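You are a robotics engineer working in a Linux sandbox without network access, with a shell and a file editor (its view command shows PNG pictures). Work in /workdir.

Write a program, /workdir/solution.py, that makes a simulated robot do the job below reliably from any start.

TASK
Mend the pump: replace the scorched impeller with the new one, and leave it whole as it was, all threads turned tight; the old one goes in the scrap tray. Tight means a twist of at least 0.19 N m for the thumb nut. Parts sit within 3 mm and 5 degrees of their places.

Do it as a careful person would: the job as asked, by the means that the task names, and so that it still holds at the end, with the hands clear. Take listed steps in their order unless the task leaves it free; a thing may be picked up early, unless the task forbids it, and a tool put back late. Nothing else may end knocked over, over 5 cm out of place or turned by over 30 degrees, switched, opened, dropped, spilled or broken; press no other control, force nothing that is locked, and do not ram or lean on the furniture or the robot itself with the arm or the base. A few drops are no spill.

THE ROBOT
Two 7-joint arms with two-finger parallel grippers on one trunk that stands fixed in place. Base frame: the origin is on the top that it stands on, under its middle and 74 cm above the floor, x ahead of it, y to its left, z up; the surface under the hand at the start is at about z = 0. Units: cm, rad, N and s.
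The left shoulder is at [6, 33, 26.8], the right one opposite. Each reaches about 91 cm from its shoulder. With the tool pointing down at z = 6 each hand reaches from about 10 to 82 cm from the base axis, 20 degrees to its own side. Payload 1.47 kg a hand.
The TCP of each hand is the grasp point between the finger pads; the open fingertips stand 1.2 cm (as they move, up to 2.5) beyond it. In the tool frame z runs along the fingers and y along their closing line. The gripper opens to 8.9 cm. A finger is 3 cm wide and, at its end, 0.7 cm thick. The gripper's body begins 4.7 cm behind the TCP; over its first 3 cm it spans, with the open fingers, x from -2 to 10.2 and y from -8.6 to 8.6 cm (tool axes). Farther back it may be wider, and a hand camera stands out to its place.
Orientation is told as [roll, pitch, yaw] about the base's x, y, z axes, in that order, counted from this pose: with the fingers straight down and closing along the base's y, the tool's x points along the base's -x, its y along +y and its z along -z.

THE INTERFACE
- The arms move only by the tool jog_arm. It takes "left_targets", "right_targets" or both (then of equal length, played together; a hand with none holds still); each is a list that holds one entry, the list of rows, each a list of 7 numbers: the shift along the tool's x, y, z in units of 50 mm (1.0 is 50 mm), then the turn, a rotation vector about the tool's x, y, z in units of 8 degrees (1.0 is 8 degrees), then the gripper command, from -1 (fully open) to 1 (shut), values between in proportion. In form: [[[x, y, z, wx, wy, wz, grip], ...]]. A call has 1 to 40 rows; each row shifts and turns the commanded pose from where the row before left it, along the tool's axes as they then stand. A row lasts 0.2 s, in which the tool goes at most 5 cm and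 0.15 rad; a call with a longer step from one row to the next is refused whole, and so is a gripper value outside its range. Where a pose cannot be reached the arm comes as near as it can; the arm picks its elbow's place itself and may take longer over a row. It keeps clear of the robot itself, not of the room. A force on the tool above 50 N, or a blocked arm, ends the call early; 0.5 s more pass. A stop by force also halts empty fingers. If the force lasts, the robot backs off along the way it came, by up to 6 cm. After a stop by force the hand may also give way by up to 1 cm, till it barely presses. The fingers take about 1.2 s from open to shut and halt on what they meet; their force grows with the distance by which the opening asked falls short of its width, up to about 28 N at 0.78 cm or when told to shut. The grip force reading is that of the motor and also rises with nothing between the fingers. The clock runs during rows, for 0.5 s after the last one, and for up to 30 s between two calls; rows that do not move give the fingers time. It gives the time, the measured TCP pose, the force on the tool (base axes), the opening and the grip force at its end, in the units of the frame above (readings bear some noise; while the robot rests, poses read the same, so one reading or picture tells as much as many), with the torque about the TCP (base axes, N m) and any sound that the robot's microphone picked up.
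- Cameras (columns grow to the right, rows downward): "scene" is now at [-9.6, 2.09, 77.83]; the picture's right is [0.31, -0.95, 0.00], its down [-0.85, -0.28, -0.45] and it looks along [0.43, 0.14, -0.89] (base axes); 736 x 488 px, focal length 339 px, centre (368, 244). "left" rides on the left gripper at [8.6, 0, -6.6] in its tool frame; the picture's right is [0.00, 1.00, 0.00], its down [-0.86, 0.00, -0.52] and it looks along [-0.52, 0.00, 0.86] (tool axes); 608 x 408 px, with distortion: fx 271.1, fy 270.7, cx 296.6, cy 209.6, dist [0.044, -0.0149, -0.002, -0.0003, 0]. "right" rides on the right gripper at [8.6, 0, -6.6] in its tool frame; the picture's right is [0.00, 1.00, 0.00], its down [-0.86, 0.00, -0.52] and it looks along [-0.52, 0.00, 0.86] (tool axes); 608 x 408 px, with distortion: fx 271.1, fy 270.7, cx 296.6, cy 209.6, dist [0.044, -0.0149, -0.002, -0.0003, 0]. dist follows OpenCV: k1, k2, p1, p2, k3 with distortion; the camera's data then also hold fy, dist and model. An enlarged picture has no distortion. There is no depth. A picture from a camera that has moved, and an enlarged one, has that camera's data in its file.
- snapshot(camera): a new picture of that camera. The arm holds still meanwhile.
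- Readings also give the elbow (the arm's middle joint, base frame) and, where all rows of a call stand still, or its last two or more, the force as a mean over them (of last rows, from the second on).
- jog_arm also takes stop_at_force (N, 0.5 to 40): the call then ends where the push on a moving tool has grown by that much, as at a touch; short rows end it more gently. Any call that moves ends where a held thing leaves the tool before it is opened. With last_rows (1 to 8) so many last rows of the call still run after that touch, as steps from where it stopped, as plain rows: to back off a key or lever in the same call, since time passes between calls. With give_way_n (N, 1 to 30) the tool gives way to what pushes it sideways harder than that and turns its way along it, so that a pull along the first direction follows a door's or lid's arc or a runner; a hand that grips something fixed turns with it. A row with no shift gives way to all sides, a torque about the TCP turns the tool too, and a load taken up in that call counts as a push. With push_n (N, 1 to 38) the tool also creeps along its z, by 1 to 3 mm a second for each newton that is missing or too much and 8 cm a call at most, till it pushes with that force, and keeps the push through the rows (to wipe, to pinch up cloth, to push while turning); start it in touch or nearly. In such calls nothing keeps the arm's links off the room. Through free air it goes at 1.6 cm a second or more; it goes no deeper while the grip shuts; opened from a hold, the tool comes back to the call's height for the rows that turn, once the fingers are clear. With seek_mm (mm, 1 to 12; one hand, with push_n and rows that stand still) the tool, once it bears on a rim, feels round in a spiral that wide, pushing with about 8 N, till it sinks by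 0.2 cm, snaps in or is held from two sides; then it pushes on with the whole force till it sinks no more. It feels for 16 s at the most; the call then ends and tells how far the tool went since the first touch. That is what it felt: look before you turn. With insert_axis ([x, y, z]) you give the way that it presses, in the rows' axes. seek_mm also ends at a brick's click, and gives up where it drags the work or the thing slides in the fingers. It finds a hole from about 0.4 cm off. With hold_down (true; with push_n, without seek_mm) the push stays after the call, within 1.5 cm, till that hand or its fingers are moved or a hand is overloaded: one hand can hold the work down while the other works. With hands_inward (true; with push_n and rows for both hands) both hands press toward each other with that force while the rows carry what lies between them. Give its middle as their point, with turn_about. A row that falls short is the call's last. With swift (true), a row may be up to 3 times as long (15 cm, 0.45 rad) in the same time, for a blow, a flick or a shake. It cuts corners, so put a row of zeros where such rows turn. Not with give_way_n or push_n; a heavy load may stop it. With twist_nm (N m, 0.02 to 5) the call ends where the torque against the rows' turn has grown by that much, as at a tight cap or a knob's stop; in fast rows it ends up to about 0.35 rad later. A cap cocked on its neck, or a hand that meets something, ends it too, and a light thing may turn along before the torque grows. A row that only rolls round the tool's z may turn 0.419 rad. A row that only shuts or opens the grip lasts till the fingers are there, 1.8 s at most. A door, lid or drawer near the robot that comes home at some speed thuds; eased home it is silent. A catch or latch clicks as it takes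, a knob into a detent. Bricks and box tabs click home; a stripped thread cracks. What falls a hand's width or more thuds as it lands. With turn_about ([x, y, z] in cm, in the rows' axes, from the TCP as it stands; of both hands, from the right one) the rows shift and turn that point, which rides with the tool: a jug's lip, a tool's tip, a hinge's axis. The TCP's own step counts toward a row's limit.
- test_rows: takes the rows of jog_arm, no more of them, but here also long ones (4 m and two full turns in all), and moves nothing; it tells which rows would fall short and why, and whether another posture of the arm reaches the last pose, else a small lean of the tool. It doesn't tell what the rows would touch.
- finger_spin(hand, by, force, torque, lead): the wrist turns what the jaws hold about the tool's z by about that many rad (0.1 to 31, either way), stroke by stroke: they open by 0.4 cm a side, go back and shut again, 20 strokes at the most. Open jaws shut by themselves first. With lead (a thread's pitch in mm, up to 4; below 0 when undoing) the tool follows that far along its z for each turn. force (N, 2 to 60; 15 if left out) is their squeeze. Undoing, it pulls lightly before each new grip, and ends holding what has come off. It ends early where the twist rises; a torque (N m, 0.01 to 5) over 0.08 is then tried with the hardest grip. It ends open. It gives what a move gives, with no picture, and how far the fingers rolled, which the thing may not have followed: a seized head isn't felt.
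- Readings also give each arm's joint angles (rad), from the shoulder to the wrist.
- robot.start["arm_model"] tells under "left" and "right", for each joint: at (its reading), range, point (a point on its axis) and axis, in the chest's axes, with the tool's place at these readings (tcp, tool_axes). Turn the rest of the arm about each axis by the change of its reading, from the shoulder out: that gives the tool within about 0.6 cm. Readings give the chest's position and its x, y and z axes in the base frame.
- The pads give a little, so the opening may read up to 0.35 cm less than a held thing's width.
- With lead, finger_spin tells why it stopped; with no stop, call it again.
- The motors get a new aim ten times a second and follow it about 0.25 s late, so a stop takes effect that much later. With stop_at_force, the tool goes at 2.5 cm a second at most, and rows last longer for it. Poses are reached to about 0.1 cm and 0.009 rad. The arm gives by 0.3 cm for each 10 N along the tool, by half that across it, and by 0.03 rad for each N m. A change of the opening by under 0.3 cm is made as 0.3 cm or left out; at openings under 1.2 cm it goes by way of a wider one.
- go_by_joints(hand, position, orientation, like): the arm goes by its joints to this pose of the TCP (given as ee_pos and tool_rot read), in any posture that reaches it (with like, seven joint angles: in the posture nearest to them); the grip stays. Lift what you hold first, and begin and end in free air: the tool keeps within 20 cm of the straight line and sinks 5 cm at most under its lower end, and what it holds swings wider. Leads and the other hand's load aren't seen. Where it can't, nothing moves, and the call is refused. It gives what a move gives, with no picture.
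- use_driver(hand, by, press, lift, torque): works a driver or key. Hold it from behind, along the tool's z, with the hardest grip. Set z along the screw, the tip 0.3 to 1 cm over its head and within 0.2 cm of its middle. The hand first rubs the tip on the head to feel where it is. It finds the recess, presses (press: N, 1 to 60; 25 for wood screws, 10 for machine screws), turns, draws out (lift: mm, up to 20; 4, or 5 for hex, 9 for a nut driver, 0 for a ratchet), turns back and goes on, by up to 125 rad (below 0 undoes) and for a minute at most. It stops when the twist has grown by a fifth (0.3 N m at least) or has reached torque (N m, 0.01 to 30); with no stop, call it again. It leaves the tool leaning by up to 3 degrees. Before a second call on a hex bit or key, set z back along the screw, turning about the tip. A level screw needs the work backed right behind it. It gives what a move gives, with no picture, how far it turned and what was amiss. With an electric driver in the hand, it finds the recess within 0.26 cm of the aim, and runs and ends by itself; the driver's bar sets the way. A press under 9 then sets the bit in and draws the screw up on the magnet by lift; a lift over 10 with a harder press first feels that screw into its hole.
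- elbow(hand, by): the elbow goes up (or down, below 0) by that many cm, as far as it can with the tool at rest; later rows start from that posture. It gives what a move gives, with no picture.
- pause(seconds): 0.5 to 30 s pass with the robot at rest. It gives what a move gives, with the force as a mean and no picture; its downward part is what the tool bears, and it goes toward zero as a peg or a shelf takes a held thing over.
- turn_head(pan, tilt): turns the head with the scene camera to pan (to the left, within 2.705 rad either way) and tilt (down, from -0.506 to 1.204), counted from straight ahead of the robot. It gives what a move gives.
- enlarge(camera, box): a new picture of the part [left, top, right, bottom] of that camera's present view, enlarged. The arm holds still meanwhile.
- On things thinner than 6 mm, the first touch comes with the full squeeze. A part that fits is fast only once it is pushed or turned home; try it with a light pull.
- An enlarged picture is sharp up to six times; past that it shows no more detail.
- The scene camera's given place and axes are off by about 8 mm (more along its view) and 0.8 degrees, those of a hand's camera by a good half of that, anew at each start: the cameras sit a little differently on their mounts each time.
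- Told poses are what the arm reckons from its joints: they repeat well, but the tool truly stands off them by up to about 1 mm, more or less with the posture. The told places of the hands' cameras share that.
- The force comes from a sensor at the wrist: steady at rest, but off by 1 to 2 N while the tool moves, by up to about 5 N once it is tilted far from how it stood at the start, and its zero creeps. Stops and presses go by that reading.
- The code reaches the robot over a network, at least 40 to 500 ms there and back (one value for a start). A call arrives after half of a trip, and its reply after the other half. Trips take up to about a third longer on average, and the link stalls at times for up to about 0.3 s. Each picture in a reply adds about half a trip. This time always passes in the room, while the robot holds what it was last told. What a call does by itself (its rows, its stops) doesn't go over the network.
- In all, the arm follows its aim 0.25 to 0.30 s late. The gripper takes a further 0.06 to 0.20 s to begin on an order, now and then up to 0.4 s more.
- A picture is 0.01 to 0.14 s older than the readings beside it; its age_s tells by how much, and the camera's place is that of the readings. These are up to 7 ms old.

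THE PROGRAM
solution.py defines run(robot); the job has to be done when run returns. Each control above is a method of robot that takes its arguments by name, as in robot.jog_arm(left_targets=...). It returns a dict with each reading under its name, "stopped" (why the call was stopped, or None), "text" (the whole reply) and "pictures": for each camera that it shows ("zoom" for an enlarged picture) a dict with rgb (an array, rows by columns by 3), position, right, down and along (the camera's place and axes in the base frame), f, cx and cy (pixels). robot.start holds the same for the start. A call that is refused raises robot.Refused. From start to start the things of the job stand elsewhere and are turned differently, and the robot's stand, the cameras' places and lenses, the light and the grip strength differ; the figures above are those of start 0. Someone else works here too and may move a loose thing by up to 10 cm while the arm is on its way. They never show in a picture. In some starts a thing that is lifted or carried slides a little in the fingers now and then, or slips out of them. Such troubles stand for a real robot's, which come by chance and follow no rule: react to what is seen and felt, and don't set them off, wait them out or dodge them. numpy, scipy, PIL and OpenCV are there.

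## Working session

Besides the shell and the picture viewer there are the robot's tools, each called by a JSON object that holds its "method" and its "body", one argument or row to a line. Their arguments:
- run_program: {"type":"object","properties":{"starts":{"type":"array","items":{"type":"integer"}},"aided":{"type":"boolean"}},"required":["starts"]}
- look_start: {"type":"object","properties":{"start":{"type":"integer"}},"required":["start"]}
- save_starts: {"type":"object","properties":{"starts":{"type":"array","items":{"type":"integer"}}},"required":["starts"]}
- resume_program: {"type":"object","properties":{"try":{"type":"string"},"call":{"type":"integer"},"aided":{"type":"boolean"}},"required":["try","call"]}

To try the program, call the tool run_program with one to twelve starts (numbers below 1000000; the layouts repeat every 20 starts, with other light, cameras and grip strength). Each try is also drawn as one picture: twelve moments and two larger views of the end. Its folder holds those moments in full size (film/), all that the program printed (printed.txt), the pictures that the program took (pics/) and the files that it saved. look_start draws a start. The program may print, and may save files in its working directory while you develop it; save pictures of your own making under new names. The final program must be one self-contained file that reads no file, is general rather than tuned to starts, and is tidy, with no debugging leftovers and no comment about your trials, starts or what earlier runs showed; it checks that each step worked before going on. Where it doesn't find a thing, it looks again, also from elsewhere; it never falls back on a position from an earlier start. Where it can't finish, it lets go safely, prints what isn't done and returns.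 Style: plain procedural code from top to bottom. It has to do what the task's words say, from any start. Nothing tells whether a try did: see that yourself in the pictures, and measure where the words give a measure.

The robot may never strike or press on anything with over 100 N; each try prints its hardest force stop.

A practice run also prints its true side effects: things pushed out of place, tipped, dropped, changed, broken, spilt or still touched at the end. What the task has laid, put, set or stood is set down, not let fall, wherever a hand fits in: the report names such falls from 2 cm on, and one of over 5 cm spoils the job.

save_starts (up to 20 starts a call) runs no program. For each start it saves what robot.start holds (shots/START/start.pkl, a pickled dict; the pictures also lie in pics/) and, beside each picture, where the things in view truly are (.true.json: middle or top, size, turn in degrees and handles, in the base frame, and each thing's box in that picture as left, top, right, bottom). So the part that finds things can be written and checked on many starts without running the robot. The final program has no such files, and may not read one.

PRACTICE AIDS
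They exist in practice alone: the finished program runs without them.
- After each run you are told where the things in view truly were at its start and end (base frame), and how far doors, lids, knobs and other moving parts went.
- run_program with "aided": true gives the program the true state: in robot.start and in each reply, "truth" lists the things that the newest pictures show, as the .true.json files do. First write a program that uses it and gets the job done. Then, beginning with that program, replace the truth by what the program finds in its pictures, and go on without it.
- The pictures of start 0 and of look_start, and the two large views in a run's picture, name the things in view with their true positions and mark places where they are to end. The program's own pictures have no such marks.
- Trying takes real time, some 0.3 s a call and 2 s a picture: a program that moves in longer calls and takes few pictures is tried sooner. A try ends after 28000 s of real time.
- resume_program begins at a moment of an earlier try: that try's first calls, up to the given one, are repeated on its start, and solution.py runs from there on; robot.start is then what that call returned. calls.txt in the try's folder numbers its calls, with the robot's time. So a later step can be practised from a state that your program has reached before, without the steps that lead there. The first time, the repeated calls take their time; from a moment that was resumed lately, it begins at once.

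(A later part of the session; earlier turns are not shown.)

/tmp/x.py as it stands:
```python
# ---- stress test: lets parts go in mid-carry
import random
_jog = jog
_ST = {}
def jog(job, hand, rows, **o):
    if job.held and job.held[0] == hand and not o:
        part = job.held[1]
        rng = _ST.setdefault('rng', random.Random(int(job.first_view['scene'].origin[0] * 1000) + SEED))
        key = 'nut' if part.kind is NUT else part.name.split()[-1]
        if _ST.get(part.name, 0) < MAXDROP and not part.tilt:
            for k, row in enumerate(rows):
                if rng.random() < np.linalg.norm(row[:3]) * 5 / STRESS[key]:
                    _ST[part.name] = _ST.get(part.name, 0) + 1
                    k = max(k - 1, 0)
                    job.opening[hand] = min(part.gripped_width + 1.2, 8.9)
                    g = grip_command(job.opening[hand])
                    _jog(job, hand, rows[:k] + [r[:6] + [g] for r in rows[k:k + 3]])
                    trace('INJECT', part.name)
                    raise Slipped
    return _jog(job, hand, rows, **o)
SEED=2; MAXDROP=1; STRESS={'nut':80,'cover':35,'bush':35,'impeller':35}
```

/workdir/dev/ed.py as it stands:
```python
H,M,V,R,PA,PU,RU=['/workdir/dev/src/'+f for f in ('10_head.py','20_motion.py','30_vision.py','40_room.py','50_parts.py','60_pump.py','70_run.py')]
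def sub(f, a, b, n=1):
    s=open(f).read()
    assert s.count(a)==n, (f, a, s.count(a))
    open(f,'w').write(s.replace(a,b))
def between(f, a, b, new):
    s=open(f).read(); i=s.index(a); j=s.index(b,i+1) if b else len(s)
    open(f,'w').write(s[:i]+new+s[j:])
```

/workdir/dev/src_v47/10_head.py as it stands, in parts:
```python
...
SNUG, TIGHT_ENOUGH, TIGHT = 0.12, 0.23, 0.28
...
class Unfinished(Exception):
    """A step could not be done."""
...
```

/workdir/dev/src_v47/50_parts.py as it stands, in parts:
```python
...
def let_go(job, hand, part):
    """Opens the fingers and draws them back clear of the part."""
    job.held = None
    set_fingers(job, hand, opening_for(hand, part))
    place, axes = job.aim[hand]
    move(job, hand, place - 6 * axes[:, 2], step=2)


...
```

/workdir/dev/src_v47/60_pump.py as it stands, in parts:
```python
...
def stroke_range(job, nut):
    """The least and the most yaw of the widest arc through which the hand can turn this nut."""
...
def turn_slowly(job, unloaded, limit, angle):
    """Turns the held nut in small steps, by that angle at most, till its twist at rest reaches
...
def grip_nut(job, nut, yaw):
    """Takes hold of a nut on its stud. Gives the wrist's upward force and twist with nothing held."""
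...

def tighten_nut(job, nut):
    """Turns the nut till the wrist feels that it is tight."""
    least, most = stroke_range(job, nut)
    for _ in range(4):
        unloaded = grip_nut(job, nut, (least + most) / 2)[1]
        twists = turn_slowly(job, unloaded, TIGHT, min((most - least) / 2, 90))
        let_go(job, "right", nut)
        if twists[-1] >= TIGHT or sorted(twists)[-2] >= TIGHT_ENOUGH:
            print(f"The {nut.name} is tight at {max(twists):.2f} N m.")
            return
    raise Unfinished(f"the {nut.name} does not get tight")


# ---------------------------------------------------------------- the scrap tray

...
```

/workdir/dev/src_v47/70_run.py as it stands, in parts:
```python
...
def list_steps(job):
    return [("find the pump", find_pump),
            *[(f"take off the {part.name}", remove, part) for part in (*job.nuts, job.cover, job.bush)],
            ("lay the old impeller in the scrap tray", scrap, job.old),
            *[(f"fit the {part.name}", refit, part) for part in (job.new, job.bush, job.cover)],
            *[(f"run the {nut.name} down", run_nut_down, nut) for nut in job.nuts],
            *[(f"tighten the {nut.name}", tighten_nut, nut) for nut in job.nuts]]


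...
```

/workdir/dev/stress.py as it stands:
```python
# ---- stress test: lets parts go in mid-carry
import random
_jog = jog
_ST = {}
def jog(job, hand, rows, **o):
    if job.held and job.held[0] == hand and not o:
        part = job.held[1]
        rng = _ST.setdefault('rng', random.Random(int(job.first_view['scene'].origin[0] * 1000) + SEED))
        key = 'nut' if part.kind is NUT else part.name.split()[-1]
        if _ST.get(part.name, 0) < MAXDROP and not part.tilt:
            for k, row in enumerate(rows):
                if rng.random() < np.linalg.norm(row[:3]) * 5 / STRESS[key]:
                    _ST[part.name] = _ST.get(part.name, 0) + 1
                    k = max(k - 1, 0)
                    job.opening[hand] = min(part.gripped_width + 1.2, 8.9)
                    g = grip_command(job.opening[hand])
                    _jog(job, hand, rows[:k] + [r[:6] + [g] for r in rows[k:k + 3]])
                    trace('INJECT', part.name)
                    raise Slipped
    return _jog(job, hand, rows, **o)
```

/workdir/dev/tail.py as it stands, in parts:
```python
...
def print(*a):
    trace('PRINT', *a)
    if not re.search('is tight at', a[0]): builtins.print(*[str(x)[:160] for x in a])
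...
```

View /workdir/runs/047_start704/film.png

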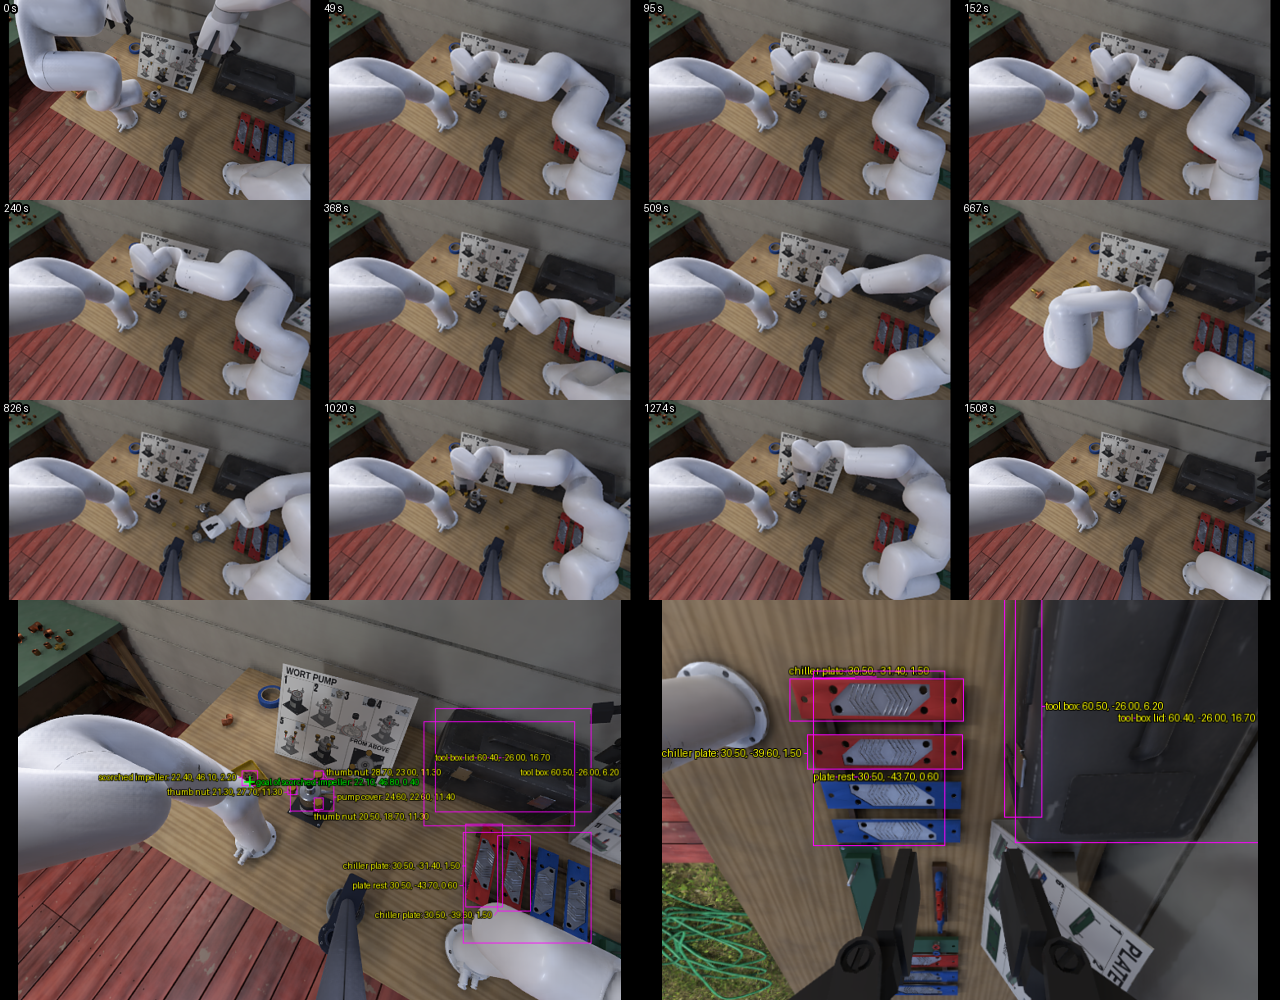

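```bash
cd /workdir; grep -E 'twists|=====|snug|tight' runs/047_start700/log.txt | sed -n '/===== 10/,$p' | sed -E 's/ +/ /g' | cut -c1-260
```

```text
[373 672s] ===== 10 run the first thumb nut down tests 66
[418 783s] twists [0.15]
[420 786s] snug True 0.12
[420 786s] ===== 11 run the second thumb nut down tests 68
[478 924s] twists [0.16]
[480 926s] snug True 0.12
[480 926s] ===== 12 run the third thumb nut down tests 70
[528 1038s] twists [0.1 0.02 0.05 0.19]
[530 1041s] snug True 0.11
[530 1041s] ===== 13 tighten the first thumb nut tests 72
[565 1090s] twists [ 0.19 0.12 0.11 0.09 0.1 0.02 0. 0.14 0.2 0.21 0.21 0.13 0.12 0.14 0.07 0.06 0. 0.1 0.19 0.25 0.2 0.17 0.13 0.12 0.09 0.05 -0.03 0.06 0.16 0.24]
[567 1093s] PRINT The first thumb nut is tight at 0.25 N m.
[567 1093s] ===== 14 tighten the second thumb nut tests 72
[602 1140s] twists [0.08 0.02 0.1 0.16 0.25 0.19 0.17 0.14 0.1 0.08 0.08 0.08 0.04 0.15 0.23 0.16 0.18 0.17 0.08 0.11 0.1 0.03 0. 0.15 0.18 0.21 0.17 0.12 0.1 0.14]
[639 1190s] twists [ 0.09 0.04 0.03 0.12 0.23 0.23 0.22 0.19 0.14 0.14 0.13 0.09 -0.01 0.08 0.2 0.25 0.19 0.18 0.13 0.11 0.13 0.09 0.01 0.1 0.2 0.27 0.22 0.18 0.16 0.14]
[641 1193s] PRINT The second thumb nut is tight at 0.27 N m.
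[641 1193s] ===== 15 tighten the third thumb nut tests 72
[676 1242s] twists [ 0.03 0.04 0.07 0.25 0.17 0.22 0.2 0.08 0.14 0.08 0.1 -0.04 0.11 0.2 0.15 0.2 0.18 0.13 0.17 0.11 0.08 0.02 0.09 0.19 0.2 0.18 0.21 0.13 0.11 0.1 ]
[708 1286s] twists [0.08 0. 0.12 0.24 0.26 0.17 0.17 0.19 0.09 0.08 0.04 0.03 0.01 0.17 0.14 0.23 0.18 0.12 0.16 0.13 0.04 0.03 0.09 0.19 0.28]
[710 1289s] PRINT The third thumb nut is tight at 0.28 N m.
```

```bash
cd /workdir; grep -l 'does not get tight' runs/*/log.txt; grep -h 'is tight at' runs/0{3[5-9],4}*/log.txt | sed -E 's/.*tight at ([0-9.]+) N.*/\1/' | sort | uniq -c | head -12; for d in runs/0{3[0-9],4}*; do n=$(sed -n '/===== 13/,$p' $d/log.txt 2>/dev/null | grep -c twists); [ "$n" -gt 3 ] && echo $d $n; done
```

```text
      1 0.25
      1 0.27
     13 0.28
     27 0.29
     19 0.30
     25 0.31
     17 0.32
      6 0.33
     14 0.34
      7 0.35
      5 0.36
      3 0.37
runs/047_start700 5
```

```bash
cd /workdir/dev; cat > /tmp/e.py <<'E'
from ed import *
between(PU, 'def tighten_nut(job, nut):', '# ---------------------------------------------------------------- the scrap tray', '''def gets_tight(job, nut):
    """Turns the nut till the wrist feels that it is tight."""
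    least, most = stroke_range(job, nut)
    twists = []
    for _ in range(4):
        unloaded = grip_nut(job, nut, (least + most) / 2)[1]
        twists += turn_slowly(job, unloaded, TIGHT, min((most - least) / 2, 90))
        let_go(job, "right", nut)
        if twists[-1] >= TIGHT or sorted(twists)[-3] >= TIGHT_ENOUGH:
            print(f"The {nut.name} is tight at {max(twists):.2f} N m.")
            return True
    return False


def tighten_nuts(job):
    loose = [nut.name for nut in job.nuts if not gets_tight(job, nut)]
    if loose:
        raise Unfinished("the wrist does not feel that these are tight: " + ", ".join(loose))


''')
sub(RU, '''            *[(f"tighten the {nut.name}", tighten_nut, nut) for nut in job.nuts]]''', '''            ("tighten the thumb nuts", tighten_nuts)]''')
E
PYTHONPATH=. python /tmp/e.py; sed -n '/^def gets_tight/,/^def find_tray/p' src/60_pump.py; cd /workdir; (cat dev/stress.py; echo "SEED=3; MAXDROP=1; STRESS={'nut':90,'cover':45,'bush':45,'impeller':45}") > /tmp/x.py; dev/mkdev.sh /tmp/x.py
```

```text
def gets_tight(job, nut):
    """Turns the nut till the wrist feels that it is tight."""
    least, most = stroke_range(job, nut)
    twists = []
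    for _ in range(4):
        unloaded = grip_nut(job, nut, (least + most) / 2)[1]
        twists += turn_slowly(job, unloaded, TIGHT, min((most - least) / 2, 90))
        let_go(job, "right", nut)
        if twists[-1] >= TIGHT or sorted(twists)[-3] >= TIGHT_ENOUGH:
            print(f"The {nut.name} is tight at {max(twists):.2f} N m.")
            return True
    return False


def tighten_nuts(job):
    loose = [nut.name for nut in job.nuts if not gets_tight(job, nut)]
    if loose:
        raise Unfinished("the wrist does not feel that these are tight: " + ", ".join(loose))


# ---------------------------------------------------------------- the scrap tray

def find_tray(job):
1729 solution.py
```

{"method": "run_program", "body": {
  "starts": [710,711,712,713,714,715,716,717,718,719]
}}

```text
start 710: the program ran to its end; ended at 896 s after 516 calls; force stops 0; side effects: none; picture: runs/048_start710/film.png
truly, at the start (base frame, cm): new impeller middle [21.2, 1.6, 1.8], turned -164.0 degrees; pump cover middle [24.6, 12.6, 11.4], turned -90.0 degrees; thumb nut middle [28.7, 13.0, 11.3], turned -90.0 degrees; thumb nut middle [21.3, 17.7, 11.3], turned -90.0 degrees; thumb nut middle [20.5, 8.7, 11.3], turned -90.0 degrees; pump leaflet middle [49.1, 11.2, 13.3], turned -101.0 degrees; copper elbow middle [41.5, 60.0, 1.4], turned 130.0 degrees; scrap tray middle [25.1, 47.3, 1.3], turned -125.0 degrees; masking tape middle [61.0, 52.0, 1.3], turned -65.0 degrees
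truly, at the end (base frame, cm): new impeller middle [19.2, 1.9, 1.8], turned -144.0 degrees; thrust bush middle [27.3, 5.6, 0.5], turned 25.0 degrees; pump cover middle [31.3, -22.4, 2.4], turned -19.0 degrees; thumb nut middle [32.9, 27.3, 1.7], turned -75.0 degrees; thumb nut middle [7.8, 10.7, 1.7], turned -153.0 degrees; thumb nut middle [13.6, -8.4, 1.2], turned 99.0 degrees; scorched impeller middle [56.8, 44.0, 2.1], turned -14.0 degrees; scrap top [25.1, 47.3, 0.4], turned -125.0 degrees; tool box lid middle [60.4, -36.0, 16.7], turned to -0.0 degrees (shut 0.0, open 105.0); tool box middle [60.5, -36.0, 6.2], turned -88.0 degrees; chiller plate middle [30.5, -41.4, 1.5], turned 0.0 degrees; chiller plate middle [30.5, -49.6, 1.5], turned 0.0 degrees; plate rest middle [30.5, -53.7, 0.6], turned -90.0 degrees
truly, parts that move: tool box lid turns from 0 (shut) to 105 (open) degrees: -0 at the start, -0 to -0 on the way, -0 at the end
The cover has slipped out of the hand.
The thrust bush has slipped out of the hand.
The old impeller has slipped out of the hand.
The old impeller has slipped out of the hand.
Stopped: the old impeller was not found. Not done: lay the old impeller in the scrap tray; fit the new impeller; fit the thrust bush; fit the cover; run the fir

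start 711: the program ran to its end; ended at 933 s after 542 calls; force stops 0; side effects: none; picture: runs/048_start711/film.png
truly, at the start (base frame, cm): new impeller middle [33.7, 2.8, 1.8], turned 134.0 degrees; pump cover middle [19.6, 7.6, 11.4], turned -90.0 degrees; thumb nut middle [23.7, 8.0, 11.3], turned -90.0 degrees; thumb nut middle [16.3, 12.7, 11.3], turned -90.0 degrees; thumb nut middle [15.5, 3.7, 11.3], turned -90.0 degrees; scrap top [29.7, 38.4, 0.4], turned -88.0 degrees; pump leaflet middle [51.9, 12.0, 13.3], turned -91.0 degrees; scrap tray middle [29.7, 38.4, 1.3], turned -88.0 degrees; copper elbow middle [36.5, 55.0, 1.4], turned 130.0 degrees; masking tape middle [56.0, 47.0, 1.3], turned -65.0 degrees
truly, at the end (base frame, cm): new impeller middle [33.7, 2.8, 1.8], turned 134.0 degrees; thrust bush middle [34.9, 17.0, 0.5], turned -148.0 degrees; pump cover middle [32.7, -11.4, 2.4], turned -123.0 degrees; thumb nut middle [37.5, -26.7, 1.7], turned -59.0 degrees; thumb nut middle [30.3, 23.3, 1.7], turned -100.0 degrees; thumb nut middle [18.0, -8.2, 1.7], turned 160.0 degrees; scorched impeller middle [30.0, 41.3, 2.6], turned 123.0 degrees; scrap top [29.4, 38.8, 0.4], turned -88.0 degrees; tool box lid middle [55.4, -41.0, 16.7], turned to -0.0 degrees (shut 0.0, open 105.0); tool box middle [55.5, -41.0, 6.2], turned -88.0 degrees; chiller plate middle [25.5, -46.4, 1.5], turned 0.0 degrees
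truly, parts that move: tool box lid turns from 0 (shut) to 105 (open) degrees: -0 at the start, -0 to -0 on the way, -0 at the end
The second thumb nut has slipped out of the hand.
The old impeller has slipped out of the hand.
Stopped: the new impeller was not found. Not done: fit the new impeller; fit the thrust bush; fit the cover; run the first thumb nut down; run the second thumb

start 712: the program ran to its end; ended at 1050 s after 640 calls; force stops 0; side effects: none; picture: runs/048_start712/film.png
truly, at the start (base frame, cm): new impeller middle [38.8, 0.7, 1.8], turned 75.0 degrees; pump cover middle [29.6, 17.6, 11.4], turned -90.0 degrees; thumb nut middle [33.7, 18.0, 11.3], turned -90.0 degrees; thumb nut middle [26.3, 22.7, 11.3], turned -90.0 degrees; thumb nut middle [25.5, 13.7, 11.3], turned -90.0 degrees; pump leaflet middle [61.6, 21.2, 13.3], turned -91.0 degrees; tool box lid middle [65.4, -31.0, 16.7], turned to -0.0 degrees (shut 0.0, open 105.0); copper elbow middle [46.5, 65.0, 1.4], turned 130.0 degrees
truly, at the end (base frame, cm): new impeller middle [28.5, 18.0, 8.4], turned 91.0 degrees; pump cover middle [29.5, 17.6, 11.4], turned -90.0 degrees; thumb nut middle [33.7, 18.0, 11.3], turned -69.0 degrees; thumb nut middle [26.3, 22.7, 11.3], turned -134.0 degrees; thumb nut middle [25.5, 13.7, 11.3], turned -160.0 degrees; scorched impeller middle [20.8, 49.7, 2.2], turned -71.0 degrees; tool box lid middle [65.4, -31.0, 16.7], turned to -0.0 degrees (shut 0.0, open 105.0); chiller plate middle [35.5, -36.4, 1.5], turned 0.0 degrees; chiller plate middle [35.5, -44.6, 1.5], turned 0.0 degrees; plate rest middle [35.5, -48.7, 0.6], turned -90.0 degrees; tool box middle [65.5, -31.0, 6.2], turned -88.0 degrees
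truly, parts that move: tool box lid turns from 0 (shut) to 105 (open) degrees: -0 at the start, -0 to -0 on the way, -0 at the end
The first thumb nut has slipped out of the hand.
The second thumb nut has slipped out of the hand.
The old impeller has slipped out of the hand.
The cover has slipped out of the hand.
The third thumb nut has slipped out of the hand.
The pump is mended and the old impeller lies in the scrap tray.

start 713: the program ran to its end; ended at 1362 s after 847 calls; force stops 0; side effects: none; picture: runs/048_start713/film.png
truly, at the start (base frame, cm): new impeller middle [3.3, 10.2, 1.8], turned -73.0 degrees; pump cover middle [19.6, 7.6, 11.4], turned -90.0 degrees; thumb nut middle [23.7, 8.0, 11.3], turned -90.0 degrees; thumb nut middle [16.3, 12.7, 11.3], turned -90.0 degrees; thumb nut middle [15.5, 3.7, 11.3], turned -90.0 degrees; scrap top [26.2, 37.8, 0.4], turned -65.0 degrees; pump leaflet middle [53.7, 10.0, 13.3], turned -79.0 degrees; copper elbow middle [36.5, 55.0, 1.4], turned 130.0 degrees; masking tape middle [56.0, 47.0, 1.3], turned -65.0 degrees; scrap tray middle [26.2, 37.8, 1.3], turned -65.0 degrees
truly, at the end (base frame, cm): pump cover middle [19.7, 7.6, 11.4], turned -90.0 degrees; thumb nut middle [23.7, 8.0, 11.3], turned 17.0 degrees; thumb nut middle [16.3, 12.7, 11.3], turned -15.0 degrees; thumb nut middle [15.5, 3.7, 11.3], turned -106.0 degrees; scorched impeller middle [26.8, 38.4, 2.6], turned 140.0 degrees; scrap top [26.2, 37.8, 0.4], turned -65.0 degrees; tool box lid middle [55.7, -41.8, 16.7], turned to -0.0 degrees (shut 0.0, open 105.0); tool box middle [55.8, -41.8, 6.2], turned -89.0 degrees; chiller plate middle [25.5, -46.4, 1.5], turned 0.0 degrees
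truly, parts that move: tool box lid turns from 0 (shut) to 105 (open) degrees: -0 at the start, -0 to -0 on the way, -0 at the end
The first thumb nut has slipped out of the hand.
The third thumb nut has slipped out of the hand.
The cover has slipped out of the hand.
The thrust bush has slipped out of the hand.
The old impeller has slipped out of the hand.
The pump is mended and the old impeller lies in the scrap tray.

start 714: the program ran to its end; ended at 1065 s after 658 calls; force stops 0; side effects: wp worn was dropped, not set down; picture: runs/048_start714/film.png
truly, at the start (base frame, cm): new impeller middle [31.9, -9.5, 1.8], turned -111.0 degrees; thrust bush middle [28.5, 3.0, 10.8], turned -90.0 degrees; pump cover middle [29.6, 2.5, 11.4], turned -90.0 degrees; thumb nut middle [33.7, 3.0, 11.3], turned -90.0 degrees; thumb nut middle [26.3, 7.7, 11.3], turned -90.0 degrees; thumb nut middle [25.5, -1.3, 11.3], turned -90.0 degrees; scrap top [37.7, 17.9, 0.4], turned 132.0 degrees; scrap tray middle [37.7, 17.9, 1.3], turned 132.0 degrees; copper elbow middle [46.5, 50.0, 1.4], turned 130.0 degrees; pump leaflet middle [65.5, 3.8, 13.3], turned -87.0 degrees
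truly, at the end (base frame, cm): new impeller middle [28.5, 3.0, 8.4], turned -95.0 degrees; pump cover middle [29.6, 2.5, 11.4], turned -90.0 degrees; thumb nut middle [33.7, 3.0, 11.3], turned 145.0 degrees; thumb nut middle [26.3, 7.7, 11.3], turned -12.0 degrees; thumb nut middle [25.5, -1.3, 11.3], turned -141.0 degrees; scorched impeller middle [42.0, 16.4, 2.6], turned -66.0 degrees; scrap top [38.4, 18.2, 0.4], turned 136.0 degrees; tool box lid middle [65.4, -46.0, 16.7], turned to -0.0 degrees (shut 0.0, open 105.0); chiller plate middle [35.5, -51.4, 1.5], turned 0.0 degrees; tool box middle [65.5, -46.0, 6.2], turned -88.0 degrees
truly, parts that move: tool box lid turns from 0 (shut) to 105 (open) degrees: -0 at the start, -0 to -0 on the way, -0 at the end
The cover has slipped out of the hand.
The old impeller has slipped out of the hand.
The pump is mended and the old impeller lies in the scrap tray.

start 715: the program ran to its end; ended at 1080 s after 644 calls; force stops 0; side effects: wp worn was dropped, not set down; picture: runs/048_start715/film.png
truly, at the start (base frame, cm): new impeller middle [18.6, 1.8, 1.8], turned -59.0 degrees; thrust bush middle [28.5, 13.0, 10.8], turned -90.0 degrees; pump cover middle [29.6, 12.5, 11.4], turned -90.0 degrees; thumb nut middle [33.7, 13.0, 11.3], turned -90.0 degrees; thumb nut middle [26.3, 17.7, 11.3], turned -90.0 degrees; thumb nut middle [25.5, 8.7, 11.3], turned -90.0 degrees; scorched impeller middle [28.5, 13.0, 8.4], turned -90.0 degrees; scrap top [23.4, 42.6, 0.4], turned -76.0 degrees; pump leaflet middle [57.2, 14.8, 13.3], turned -79.0 degrees; copper elbow middle [46.5, 60.0, 1.4], turned 130.0 degrees; scrap tray middle [23.4, 42.6, 1.3], turned -76.0 degrees
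truly, at the end (base frame, cm): pump cover middle [29.5, 12.5, 11.4], turned -90.0 degrees; thumb nut middle [33.7, 13.0, 11.3], turned -163.0 degrees; thumb nut middle [26.3, 17.7, 11.3], turned -133.0 degrees; thumb nut middle [25.5, 8.7, 11.3], turned -166.0 degrees; scorched impeller middle [27.7, 39.8, 3.4], turned 159.0 degrees; scrap top [23.6, 42.5, 0.4], turned -76.0 degrees; tool box lid middle [65.4, -36.0, 16.7], turned to -0.0 degrees (shut 0.0, open 105.0); chiller plate middle [35.5, -41.4, 1.5], turned 0.0 degrees; chiller plate middle [35.5, -49.6, 1.5], turned 0.0 degrees; tool box middle [65.5, -36.0, 6.2], turned -88.0 degrees; plate rest middle [35.5, -53.7, 0.6], turned -90.0 degrees
truly, parts that move: tool box lid turns from 0 (shut) to 105 (open) degrees: -0 at the start, -0 to -0 on the way, -0 at the end
The old impeller has slipped out of the hand.
The thrust bush has slipped out of the hand.
The thrust bush has slipped out of the hand.
The pump is mended and the old impeller lies in the scrap tray.

start 716: the program ran to its end; ended at 673 s after 427 calls; force stops 0; side effects: none; picture: runs/048_start716/film.png
truly, at the start (base frame, cm): new impeller middle [21.8, -5.7, 1.8], turned 55.0 degrees; pump cover middle [29.6, 7.5, 11.4], turned -90.0 degrees; thumb nut middle [33.7, 8.0, 11.3], turned -90.0 degrees; thumb nut middle [26.3, 12.7, 11.3], turned -90.0 degrees; thumb nut middle [25.5, 3.7, 11.3], turned -90.0 degrees; scrap top [26.5, 43.9, 0.4], turned -96.0 degrees; pump leaflet middle [62.3, 8.5, 13.3], turned -76.0 degrees; scrap tray middle [26.5, 43.9, 1.3], turned -96.0 degrees; copper elbow middle [46.5, 55.0, 1.4], turned 130.0 degrees
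truly, at the end (base frame, cm): new impeller middle [21.8, -5.7, 1.8], turned 55.0 degrees; thrust bush middle [24.5, -27.5, 0.5], turned 135.0 degrees; pump cover middle [37.9, -10.5, 2.4], turned -114.0 degrees; thumb nut middle [38.0, 24.3, 1.7], turned -1.0 degrees; thumb nut middle [31.0, 27.8, 1.7], turned -74.0 degrees; thumb nut middle [13.9, -8.2, 1.7], turned -170.0 degrees; scorched impeller middle [28.5, 8.0, 8.4], turned -90.0 degrees; scrap top [26.5, 43.9, 0.4], turned -96.0 degrees; tool box lid middle [65.4, -41.0, 16.7], turned to -0.0 degrees (shut 0.0, open 105.0); chiller plate middle [35.5, -46.4, 1.5], turned 0.0 degrees; tool box middle [65.5, -41.0, 6.2], turned -88.0 degrees; chiller plate middle [35.5, -54.6, 1.5], turned 0.0 degrees
truly, parts that move: tool box lid turns from 0 (shut) to 105 (open) degrees: -0 at the start, -0 to -0 on the way, -0 at the end
The thrust bush has slipped out of the hand.
Stopped: the thrust bush was not found. Not done: take off the thrust bush; lay the old impeller in the scrap tray; fit the new impeller; fit the thrust bush; f

start 717: the program ran to its end; ended at 1215 s after 678 calls; force stops 0; side effects: none; picture: runs/048_start717/film.png
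truly, at the start (base frame, cm): new impeller middle [34.4, 1.0, 1.8], turned 7.0 degrees; thrust bush middle [23.5, 13.0, 10.8], turned -90.0 degrees; pump cover middle [24.6, 12.5, 11.4], turned -90.0 degrees; thumb nut middle [28.7, 13.0, 11.3], turned -90.0 degrees; thumb nut middle [21.3, 17.7, 11.3], turned -90.0 degrees; thumb nut middle [20.5, 8.7, 11.3], turned -90.0 degrees; scorched impeller middle [23.5, 13.0, 8.4], turned -90.0 degrees; scrap top [24.1, 48.3, 0.4], turned -121.0 degrees; copper elbow middle [41.5, 60.0, 1.4], turned 130.0 degrees; scrap tray middle [24.1, 48.3, 1.3], turned -121.0 degrees; pump leaflet middle [58.8, 9.5, 13.3], turned -91.0 degrees; masking tape middle [61.0, 52.0, 1.3], turned -65.0 degrees
truly, at the end (base frame, cm): pump cover middle [24.7, 12.6, 11.4], turned -90.0 degrees; thumb nut middle [28.7, 13.0, 11.3], turned 122.0 degrees; thumb nut middle [21.3, 17.7, 11.3], turned -90.0 degrees; thumb nut middle [20.5, 8.7, 11.3], turned 180.0 degrees; scorched impeller middle [23.2, 49.2, 2.6], turned 68.0 degrees; scrap top [24.1, 48.3, 0.4], turned -121.0 degrees; tool box lid middle [60.4, -36.0, 16.7], turned to -0.0 degrees (shut 0.0, open 105.0); tool box middle [60.5, -36.0, 6.2], turned -88.0 degrees; chiller plate middle [30.5, -41.4, 1.5], turned 0.0 degrees; chiller plate middle [30.5, -49.6, 1.5], turned 0.0 degrees; plate rest middle [30.5, -53.7, 0.6], turned -90.0 degrees
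truly, parts that move: tool box lid turns from 0 (shut) to 105 (open) degrees: -0 at the start, -0 to -0 on the way, -0 at the end
The cover has slipped out of the hand.
The old impeller has slipped out of the hand.
The new impeller has slipped out of the hand.
The pump is mended and the old impeller lies in the scrap tray.

start 718: the program ran to its end; ended at 1241 s after 659 calls; force stops 0; side effects: none; picture: runs/048_start718/film.png
truly, at the start (base frame, cm): thrust bush middle [28.5, 18.0, 10.8], turned -90.0 degrees; pump cover middle [29.6, 17.5, 11.4], turned -90.0 degrees; thumb nut middle [33.7, 18.0, 11.3], turned -90.0 degrees; thumb nut middle [26.3, 22.7, 11.3], turned -90.0 degrees; thumb nut middle [25.5, 13.7, 11.3], turned -90.0 degrees; pump leaflet middle [57.4, 14.3, 13.3], turned -95.0 degrees; scrap tray middle [20.6, 52.5, 1.3], turned -78.0 degrees; copper elbow middle [46.5, 65.0, 1.4], turned 130.0 degrees
truly, at the end (base frame, cm): thrust bush middle [28.5, 18.0, 10.8], turned -57.0 degrees; pump cover middle [29.6, 17.6, 11.4], turned -90.0 degrees; thumb nut middle [33.7, 18.0, 11.3], turned -133.0 degrees; thumb nut middle [26.3, 22.7, 11.3], turned 89.0 degrees; thumb nut middle [25.5, 13.7, 11.3], turned -137.0 degrees; tool box lid middle [65.4, -31.0, 16.7], turned to -0.0 degrees (shut 0.0, open 105.0); chiller plate middle [35.5, -36.4, 1.5], turned 0.0 degrees; chiller plate middle [35.5, -44.6, 1.5], turned 0.0 degrees; plate rest middle [35.5, -48.7, 0.6], turned -90.0 degrees; tool box middle [65.5, -31.0, 6.2], turned -88.0 degrees
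truly, parts that move: tool box lid turns from 0 (shut) to 105 (open) degrees: -0 at the start, -0 to -0 on the way, -0 at the end
The first thumb nut has slipped out of the hand.
The old impeller has slipped out of the hand.
The thrust bush has slipped out of the hand.
The pump is mended and the old impeller lies in the scrap tray.

start 719: the program ran to its end; ended at 1501 s after 896 calls; force stops 0; side effects: none; picture: runs/048_start719/film.png
truly, at the start (base frame, cm): new impeller middle [34.2, -6.7, 1.8], turned 83.0 degrees; thrust bush middle [28.5, 18.0, 10.8], turned -90.0 degrees; pump cover middle [29.6, 17.5, 11.4], turned -90.0 degrees; thumb nut middle [33.7, 18.0, 11.3], turned -90.0 degrees; thumb nut middle [26.3, 22.7, 11.3], turned -90.0 degrees; thumb nut middle [25.5, 13.7, 11.3], turned -90.0 degrees; scrap top [27.8, 47.6, 0.4], turned -103.0 degrees; pump leaflet middle [53.0, 14.8, 13.3], turned -95.0 degrees; scrap tray middle [27.8, 47.6, 1.3], turned -103.0 degrees; copper elbow middle [46.5, 65.0, 1.4], turned 130.0 degrees
truly, at the end (base frame, cm): pump cover middle [29.6, 17.5, 11.4], turned -91.0 degrees; thumb nut middle [33.7, 18.0, 11.3], turned 74.0 degrees; thumb nut middle [26.3, 22.7, 11.3], turned -119.0 degrees; thumb nut middle [25.5, 13.7, 11.3], turned -122.0 degrees; scorched impeller middle [28.3, 48.1, 2.5], turned -102.0 degrees; scrap top [27.8, 47.6, 0.4], turned -103.0 degrees; tool box lid middle [65.4, -31.0, 16.7], turned to -0.0 degrees (shut 0.0, open 105.0); chiller plate middle [35.5, -36.4, 1.5], turned 0.0 degrees; chiller plate middle [35.5, -44.6, 1.5], turned 0.0 degrees; plate rest middle [35.5, -48.7, 0.6], turned -90.0 degrees; tool box middle [65.5, -31.0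, 6.2], turned -88.0 degrees
truly, parts that move: tool box lid turns from 0 (shut) to 105 (open) degrees: -0 at the start, -0 to -0 on the way, -0 at the end
The third thumb nut has slipped out of the hand.
The cover has slipped out of the hand.
The cover has slipped out of the hand.
The old impeller has slipped out of the hand.
The new impeller has slipped out of the hand.
The thrust bush has slipped out of the hand.
The second thumb nut has slipped out of the hand.
The pump is mended and the old impeller lies in the scrap tray.
```

```bash
cd /workdir; dev/L 048_start711 130 | sed -n '/===== 7/,$p' | head -30; echo; dev/L 048_start713 150 | grep -E 'STOP|SLIP|FOUND|=====|approach|TEXT' | sed 's/; the commanded.*//' | head -50
```

```text
[306 490s] ===== 7 fit the new impeller tests 64
[320 523s] sight new impeller [57.12 50.14 -2.37 -0. ] 0.28 0.03
[320 523s] sight new impeller down [56.24 49.24 -0.69 -0. ] 0.28 0.07
[320 523s] shape 0.78 None
[324 526s] sight new impeller [55.59 64.87 -0.45 -0. ] 0.07 0.03
[324 526s] sight new impeller down [55.7 65.59 -0.82 -0. ] 0.1 0.06
[324 526s] shape 0.88 (73, 350, array([58.81, 69.16, 0. ]))
[327 546s] approach left 350 0 73 0.0
[330 552s] grip new impeller None 0.0
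[346 586s] sight new impeller [53.63 64.62 -0.22 0. ] 0.08 0.0
[346 586s] sight new impeller down [53.55 64.83 0.11 -0. ] 0.12 0.0
[346 586s] shape 0.78 None
[350 588s] sight new impeller [56.65 49.04 -0.69 -0. ] 0.22 0.03
[350 588s] sight new impeller down [56.57 49.29 -0.85 -0. ] 0.24 0.06
[350 588s] shape 0.78 None
[359 605s] sight new impeller [44.54 65.96 0.31 -0. ] 0.14 0.0
[359 605s] sight new impeller down [45.95 64.78 0.36 0. ] 0.03 0.0
[359 605s] shape 0.78 None
[363 608s] sight new impeller [57.8 59.93 0. 0. ] 0.0 0.0
[363 608s] sight new impeller down [55.64 57.32 -0.8 0. ] 0.0 0.0
[363 608s] shape 0.78 None
[367 610s] sight new impeller [46.32 46.23 -0.8 0. ] 0.0 0.0
[367 610s] sight new impeller down [49.13 43.4 -0.09 -0. ] 0.06 0.04
[367 610s] shape 0.78 None
[379 642s] sight new impeller [55.84 59.61 0.8 0. ] 0.0 0.0
[379 642s] sight new impeller down [55.73 57.8 -0.8 0. ] 0.0 0.0
[379 642s] shape 0.78 None
[383 644s] sight new impeller [42.05 45.02 -0.8 0. ] 0.0 0.0
[383 644s] sight new impeller down [42.2 44.46 0.81 0. ] 0.01 0.0
[383 644s] shape 0.78 None

[0 0s] ===== 0 find the pump tests 0
[17 24s] ===== 1 take off the first nut tests 0
[80 125s] TEXT heard: thud
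[80 125s] SLIP at [23.77 19.42 10.1 ] width 3.71
[95 134s] FOUND first nut bench [20.02 19.75 0. ] 90
[95 134s] ===== 1 take off the first nut tests 21
[95 134s] ===== 2 take off the second nut tests 21
[176 266s] ===== 3 take off the third nut tests 36
[221 329s] SLIP at [23.78 8.02 14.44] width 3.71
[227 332s] FOUND third nut pump [23.78 8.02 9.6 ] 0
[227 332s] ===== 3 take off the third nut tests 54
[259 395s] ===== 4 take off the cover tests 55
[270 410s] TEXT heard: thud
[270 410s] SLIP at [25.19 -4.45 13.2 ] width 4.08
[276 414s] FOUND cover bench [24.69 -2.99 0. ] 0
[276 414s] ===== 4 take off the cover tests 58
[284 425s] approach right 103.11 0 0 3.85
[299 446s] ===== 5 take off the thrust bush tests 62
[310 461s] SLIP at [19.91 3.51 16.05] width 2.96
[333 473s] FOUND thrust bush bench [17.39 20.9 0. ] 90
[333 473s] ===== 5 take off the thrust bush tests 69
[333 473s] ===== 6 lay the old impeller in the scrap tray tests 69
[343 488s] SLIP at [20.45 14.92 18.17] width 5.98
[358 496s] FOUND old impeller bench [20.83 30.41 0. ] 73
[358 496s] ===== 6 lay the old impeller in the scrap tray tests 74
[369 518s] approach right 570 0 73 0.66
[392 564s] approach left 30 0 73 4.89
[414 596s] ===== 7 fit the new impeller tests 84
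[424 622s] approach right 258.47 0 0 2.1
[442 653s] ===== 8 fit the thrust bush tests 87
[453 672s] TEXT right hand out of reach, approached as far as the arm can: row 2 (row 2: the arm would meet the other arm; short by 1.7 cm and 0.0 rad
[455 675s] TEXT right hand out of reach, approached as far as the arm can: row 2 (row 2: the arm would meet the other arm; short by 2.9 cm and 0.0 rad
[459 689s] TEXT right hand out of reach, approached as far as the arm can: row 2 (row 2: the arm would meet the other arm; short by 1.7 cm and 0.0 rad
[476 718s] approach right 365 12 90 0.17
[499 764s] approach right 75 -20 90 3.71
[521 803s] approach right 346.79 0 0 3.26
[543 830s] approach right 400 0 90 0.75
[564 866s] approach right 280 0 90 2.33
[600 930s] approach right 100.83 0 0 4.15
[618 953s] ===== 9 fit the cover tests 120
[626 960s] approach right 47.41 0 0 6.15
[643 985s] ===== 10 run the first nut down tests 123
[650 991s] approach right 70.82 0 0 4.74
[691 1084s] ===== 11 run the second nut down tests 125
[698 1089s] approach right 386.95 0 0 3.91
[748 1198s] ===== 12 run the third nut down tests 127
[755 1204s] approach right 337.31 0 0 3.01
[794 1293s] ===== 13 tighten the nuts tests 129
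```

```bash
cd /workdir; cat dev/offl.py; cat dev/pics.py; ls runs/048_start711 runs/048_start711/pics | head -40
```

```text
import sys,glob,json,types,pickle,time,numpy as np,cv2
src=''.join(open(f).read() for f in sorted(glob.glob('/workdir/dev/src/*.py')))
exec(compile(src,'main','exec'))
def ld(f,camera):
    d=json.load(open(f[:-4]+'.json')); d['rgb']=cv2.imread(f)[:,:,::-1].copy(); v=make_view(camera,d); v.file=f; return v
def newjob(): return SimpleNamespace(mount={c:np.zeros(6) for c in ('scene','left','right')},wood={})
def truths(s):
    T={}
    for f in glob.glob(f'/workdir/shots/{s%20}/**/*.true.json',recursive=True):
        j=json.load(open(f))
        for t in (j if isinstance(j,list) else j.get('things',j.get('truth',[]))): T[t['name']]=t
    return T
def draw(v,px,col=(0,255,0),im=None):
    im=v.rgb.astype(np.uint8).copy() if im is None else im
    for u,w in px.reshape(-1,2):
        if abs(u)<5000 and abs(w)<5000: cv2.circle(im,(int(round(u*16)),int(round(w*16))),10,col,-1,cv2.LINE_AA,4)
    return im
def sheet(ims,cols,out='/tmp/a.png',sc=1):
    ims=[cv2.resize(i,(int(608*sc),int(410*sc)),interpolation=cv2.INTER_AREA) for i in ims]
    while len(ims)%cols: ims.append(np.zeros_like(ims[0]))
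    cv2.imwrite(out,np.vstack([np.hstack(ims[i:i+cols]) for i in range(0,len(ims),cols)])[:,:,::-1])
import zlib
def state(run,i):
    d=glob.glob(f'/workdir/runs/{run}*')[0]; return SimpleNamespace(**pickle.loads(zlib.decompress(open(f'{d}/state{i}.pkl','rb').read())))
def pic(run,n,camera='right'): return ld(glob.glob(f'/workdir/runs/{run}*/pics/{n:03d}_zoom.png')[0],camera)
def trace(*a): print(*a)
np.set_printoptions(precision=2,suppress=True,linewidth=200)
sys.path.insert(0,'/workdir/dev'); from pics import files
def at(run,c,camera='right'): return ld(files(run)[c],camera)
def load(run,i):
    job=state(run,i)
    for part in job.parts:
        part.kind = next(k for k in (NUT, COVER, BUSH, NEW_IMPELLER, OLD_IMPELLER) if k.colour == part.kind.colour and k.seat == part.kind.seat)
    job.pump.kind = PUMP
    return job
# pics.py cols scale run:call,call ... -> /tmp/a.png
import sys,glob,cv2,numpy as np
def files(run):
    d=glob.glob(f'/workdir/runs/{run}*')[0]
    calls=[int(l.split()[0]) for l in open(d+'/calls.txt') if 'enlarge' in l]
    fs=sorted(glob.glob(d+'/pics/*_zoom.png'),key=lambda f:int(f.split('/')[-1].split('_')[0]))
    return dict(zip(calls[-len(fs):],fs))
if __name__=='__main__':
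    cols,sc=int(sys.argv[1]),float(sys.argv[2]); ims=[]
    for a in sys.argv[3:]:
        run,cs=a.split(':'); F=files(run)
        for c in cs.split(','):
            k=min(F,key=lambda k:abs(k-int(c)))
            im=cv2.resize(cv2.imread(F[k]),(int(608*sc),int(408*sc)),interpolation=cv2.INTER_AREA)
            cv2.putText(im,f'{run[-3:]}:{k}',(3,14),0,0.5,(0,255,255),1); ims.append(im)
    while len(ims)%cols: ims.append(ims[0]*0)
    cv2.imwrite('/tmp/a.png',np.vstack([np.hstack(ims[i:i+cols]) for i in range(0,len(ims),cols)]))
runs/048_start711:
calls.txt
film
film.png
log.txt
pics
printed.txt
solution.py
state0.pkl
state1.pkl
state2.pkl
state2r.pkl
state3.pkl
state4.pkl
state5.pkl
state6.pkl
state6r.pkl
state7.pkl
stateslip162.pkl
stateslip283.pkl

runs/048_start711/pics:
000_left.json
000_left.png
000_right.json
000_right.png
000_scene.json
000_scene.png
005_zoom.json
005_zoom.png
009_zoom.json
009_zoom.png
011_zoom.json
011_zoom.png
013_zoom.json
013_zoom.png
016_zoom.json
016_zoom.png
018_zoom.json
018_zoom.png
```

View /workdir/runs/048_start713/film.png

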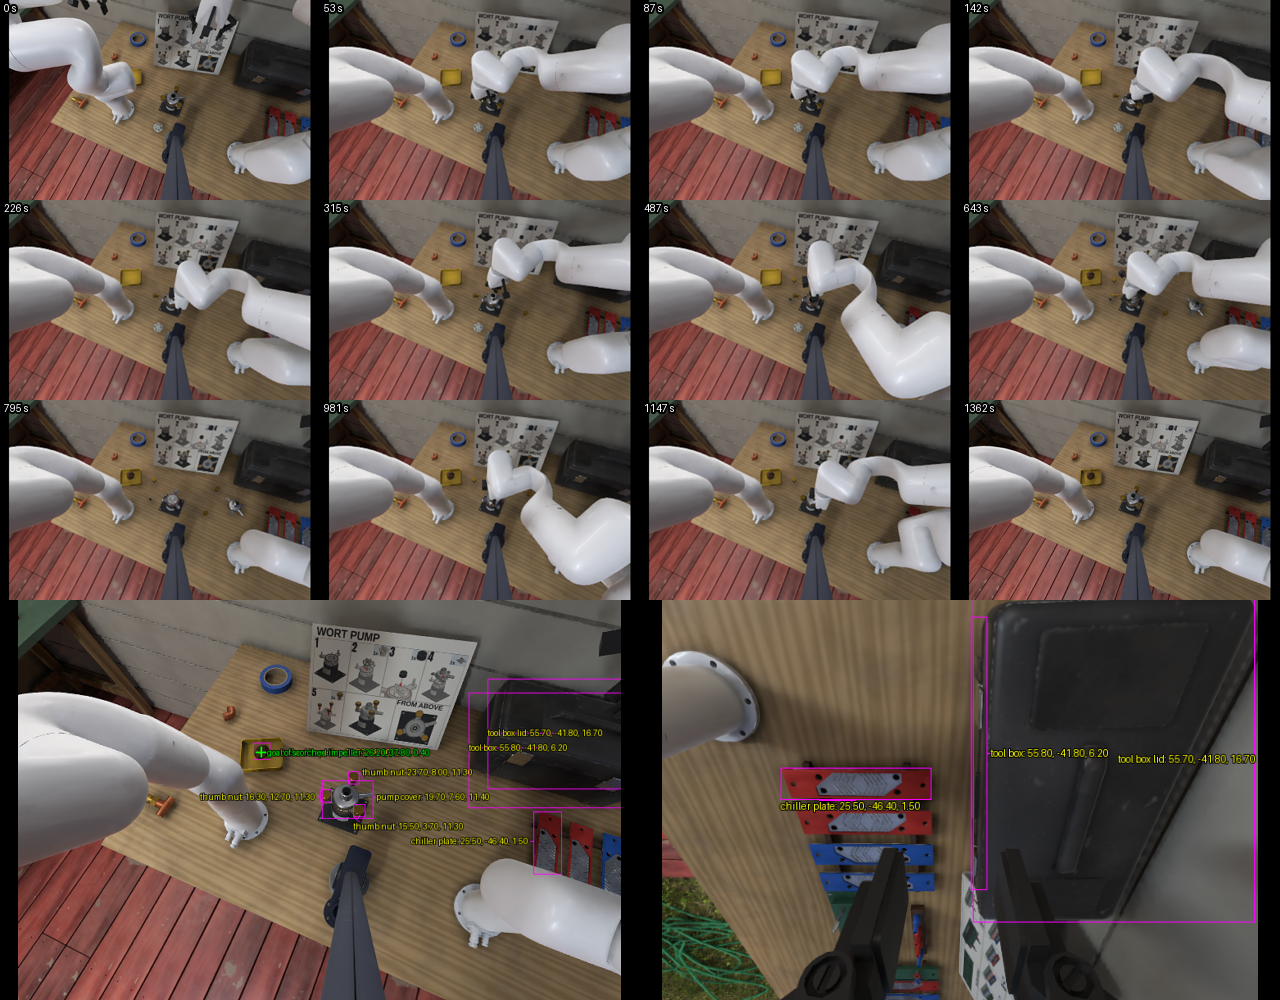

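```bash
cd /workdir; sed -n '495,530p' runs/048_start713/calls.txt | cut -c1-170; dev/L 048_start713 130 | sed -n '/^\[476/,/^\[543/p' | grep -v ' down \['; cat /tmp/m.py
```

```text
495 754.8 s jog_arm
496 756.5 s go_by_joints
497 756.7 s test_rows
498 762.6 s jog_arm
499 764.0 s jog_arm
500 764.8 s jog_arm
501 767.8 s jog_arm
502 769.4 s jog_arm
503 771.0 s jog_arm
504 771.8 s jog_arm
505 771.9 s enlarge
506 772.9 s test_rows
507 776.1 s jog_arm
508 777.0 s jog_arm
509 779.5 s jog_arm
510 783.8 s jog_arm
511 785.2 s jog_arm
512 786.6 s jog_arm
513 793.1 s jog_arm
514 795.0 s go_by_joints
515 795.1 s test_rows
516 798.1 s jog_arm
517 798.1 s enlarge
518 798.4 s enlarge
519 798.9 s test_rows
520 801.3 s jog_arm
521 802.7 s jog_arm
522 802.8 s enlarge
523 803.8 s jog_arm
524 806.8 s jog_arm
525 808.2 s jog_arm
526 809.8 s jog_arm
527 810.6 s jog_arm
528 810.6 s enlarge
529 811.6 s test_rows
530 812.8 s jog_arm
[476 718s] approach right 365 12 90 0.17
[479 723s] grip first nut None 3.64
[488 745s] set down first nut -1.8 -0.01
[494 750s] sight first nut [36.17 -3.51 0. 0. ] 0.35 0.64
[494 750s] shape 0.89 (90, 75, array([34.8 , -3.56, 0. ]))
[499 764s] approach right 75 -20 90 3.71
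[502 769s] grip first nut None 2.48
[510 784s] set down first nut -0.42 0.94
[518 798s] sight first nut [ 37.36 -13.56 0. -0. ] 0.65 1.0
[518 798s] shape 0.93 (0, 0, array([ 37.34, -13.55, 0. ]))
[521 803s] approach right 346.79 0 0 3.26
[522 803s] sight first nut [ 37.28 -13.55 0. 0. ] 0.6 1.0
[522 803s] shape 0.95 (0, 0, array([ 37.26, -13.56, 0. ]))
[525 808s] grip first nut None 2.48
[533 820s] set down first nut 0.02 2.14
[536 822s] sight first nut [32.71 -9.92 0. 0. ] 0.67 1.0
[536 822s] shape 0.94 (0, 0, array([32.66, -9.96, 0. ]))
[540 826s] sight thrust bush [17.55 20.76 0. -0. ] 0.28 0.81
[540 826s] shape 0.91 (90, 325, array([17.3, 20.9, 0. ]))
[543 830s] approach right 400 0 90 0.75
exec(open('/workdir/dev/offl.py').read())
ims=[]
for a in sys.argv[1:]:
    r,i=a.split(':')
    job = state(r,i)
    im = np.zeros(job.room.shape+(3,),np.uint8)
    im[job.room>0]=(200,180,120); im[(job.room<=0)]=(120,120,120); im[job.headroom<=0]=(40,40,40)
    def c(p): return (int((p[1]+35)/CELL), int((p[0]+10)/CELL))
    for p in job.parts:
        if p.place is not None: cv2.circle(im,c(p.place),int(p.kind.radius/CELL),(255,0,0),1)
    if job.tray.place is not None: cv2.circle(im,c(job.tray.place),22,(255,255,0),1)
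    for h in HANDS: cv2.circle(im,c(job.shoulder[h]),5,(0,255,0),-1)
    ims.append(np.ascontiguousarray(im[::-1,::-1])); cv2.putText(ims[-1],a[4:],(3,280),0,0.5,(255,255,255),1)
sheet(ims,3,sc=0.75)
```

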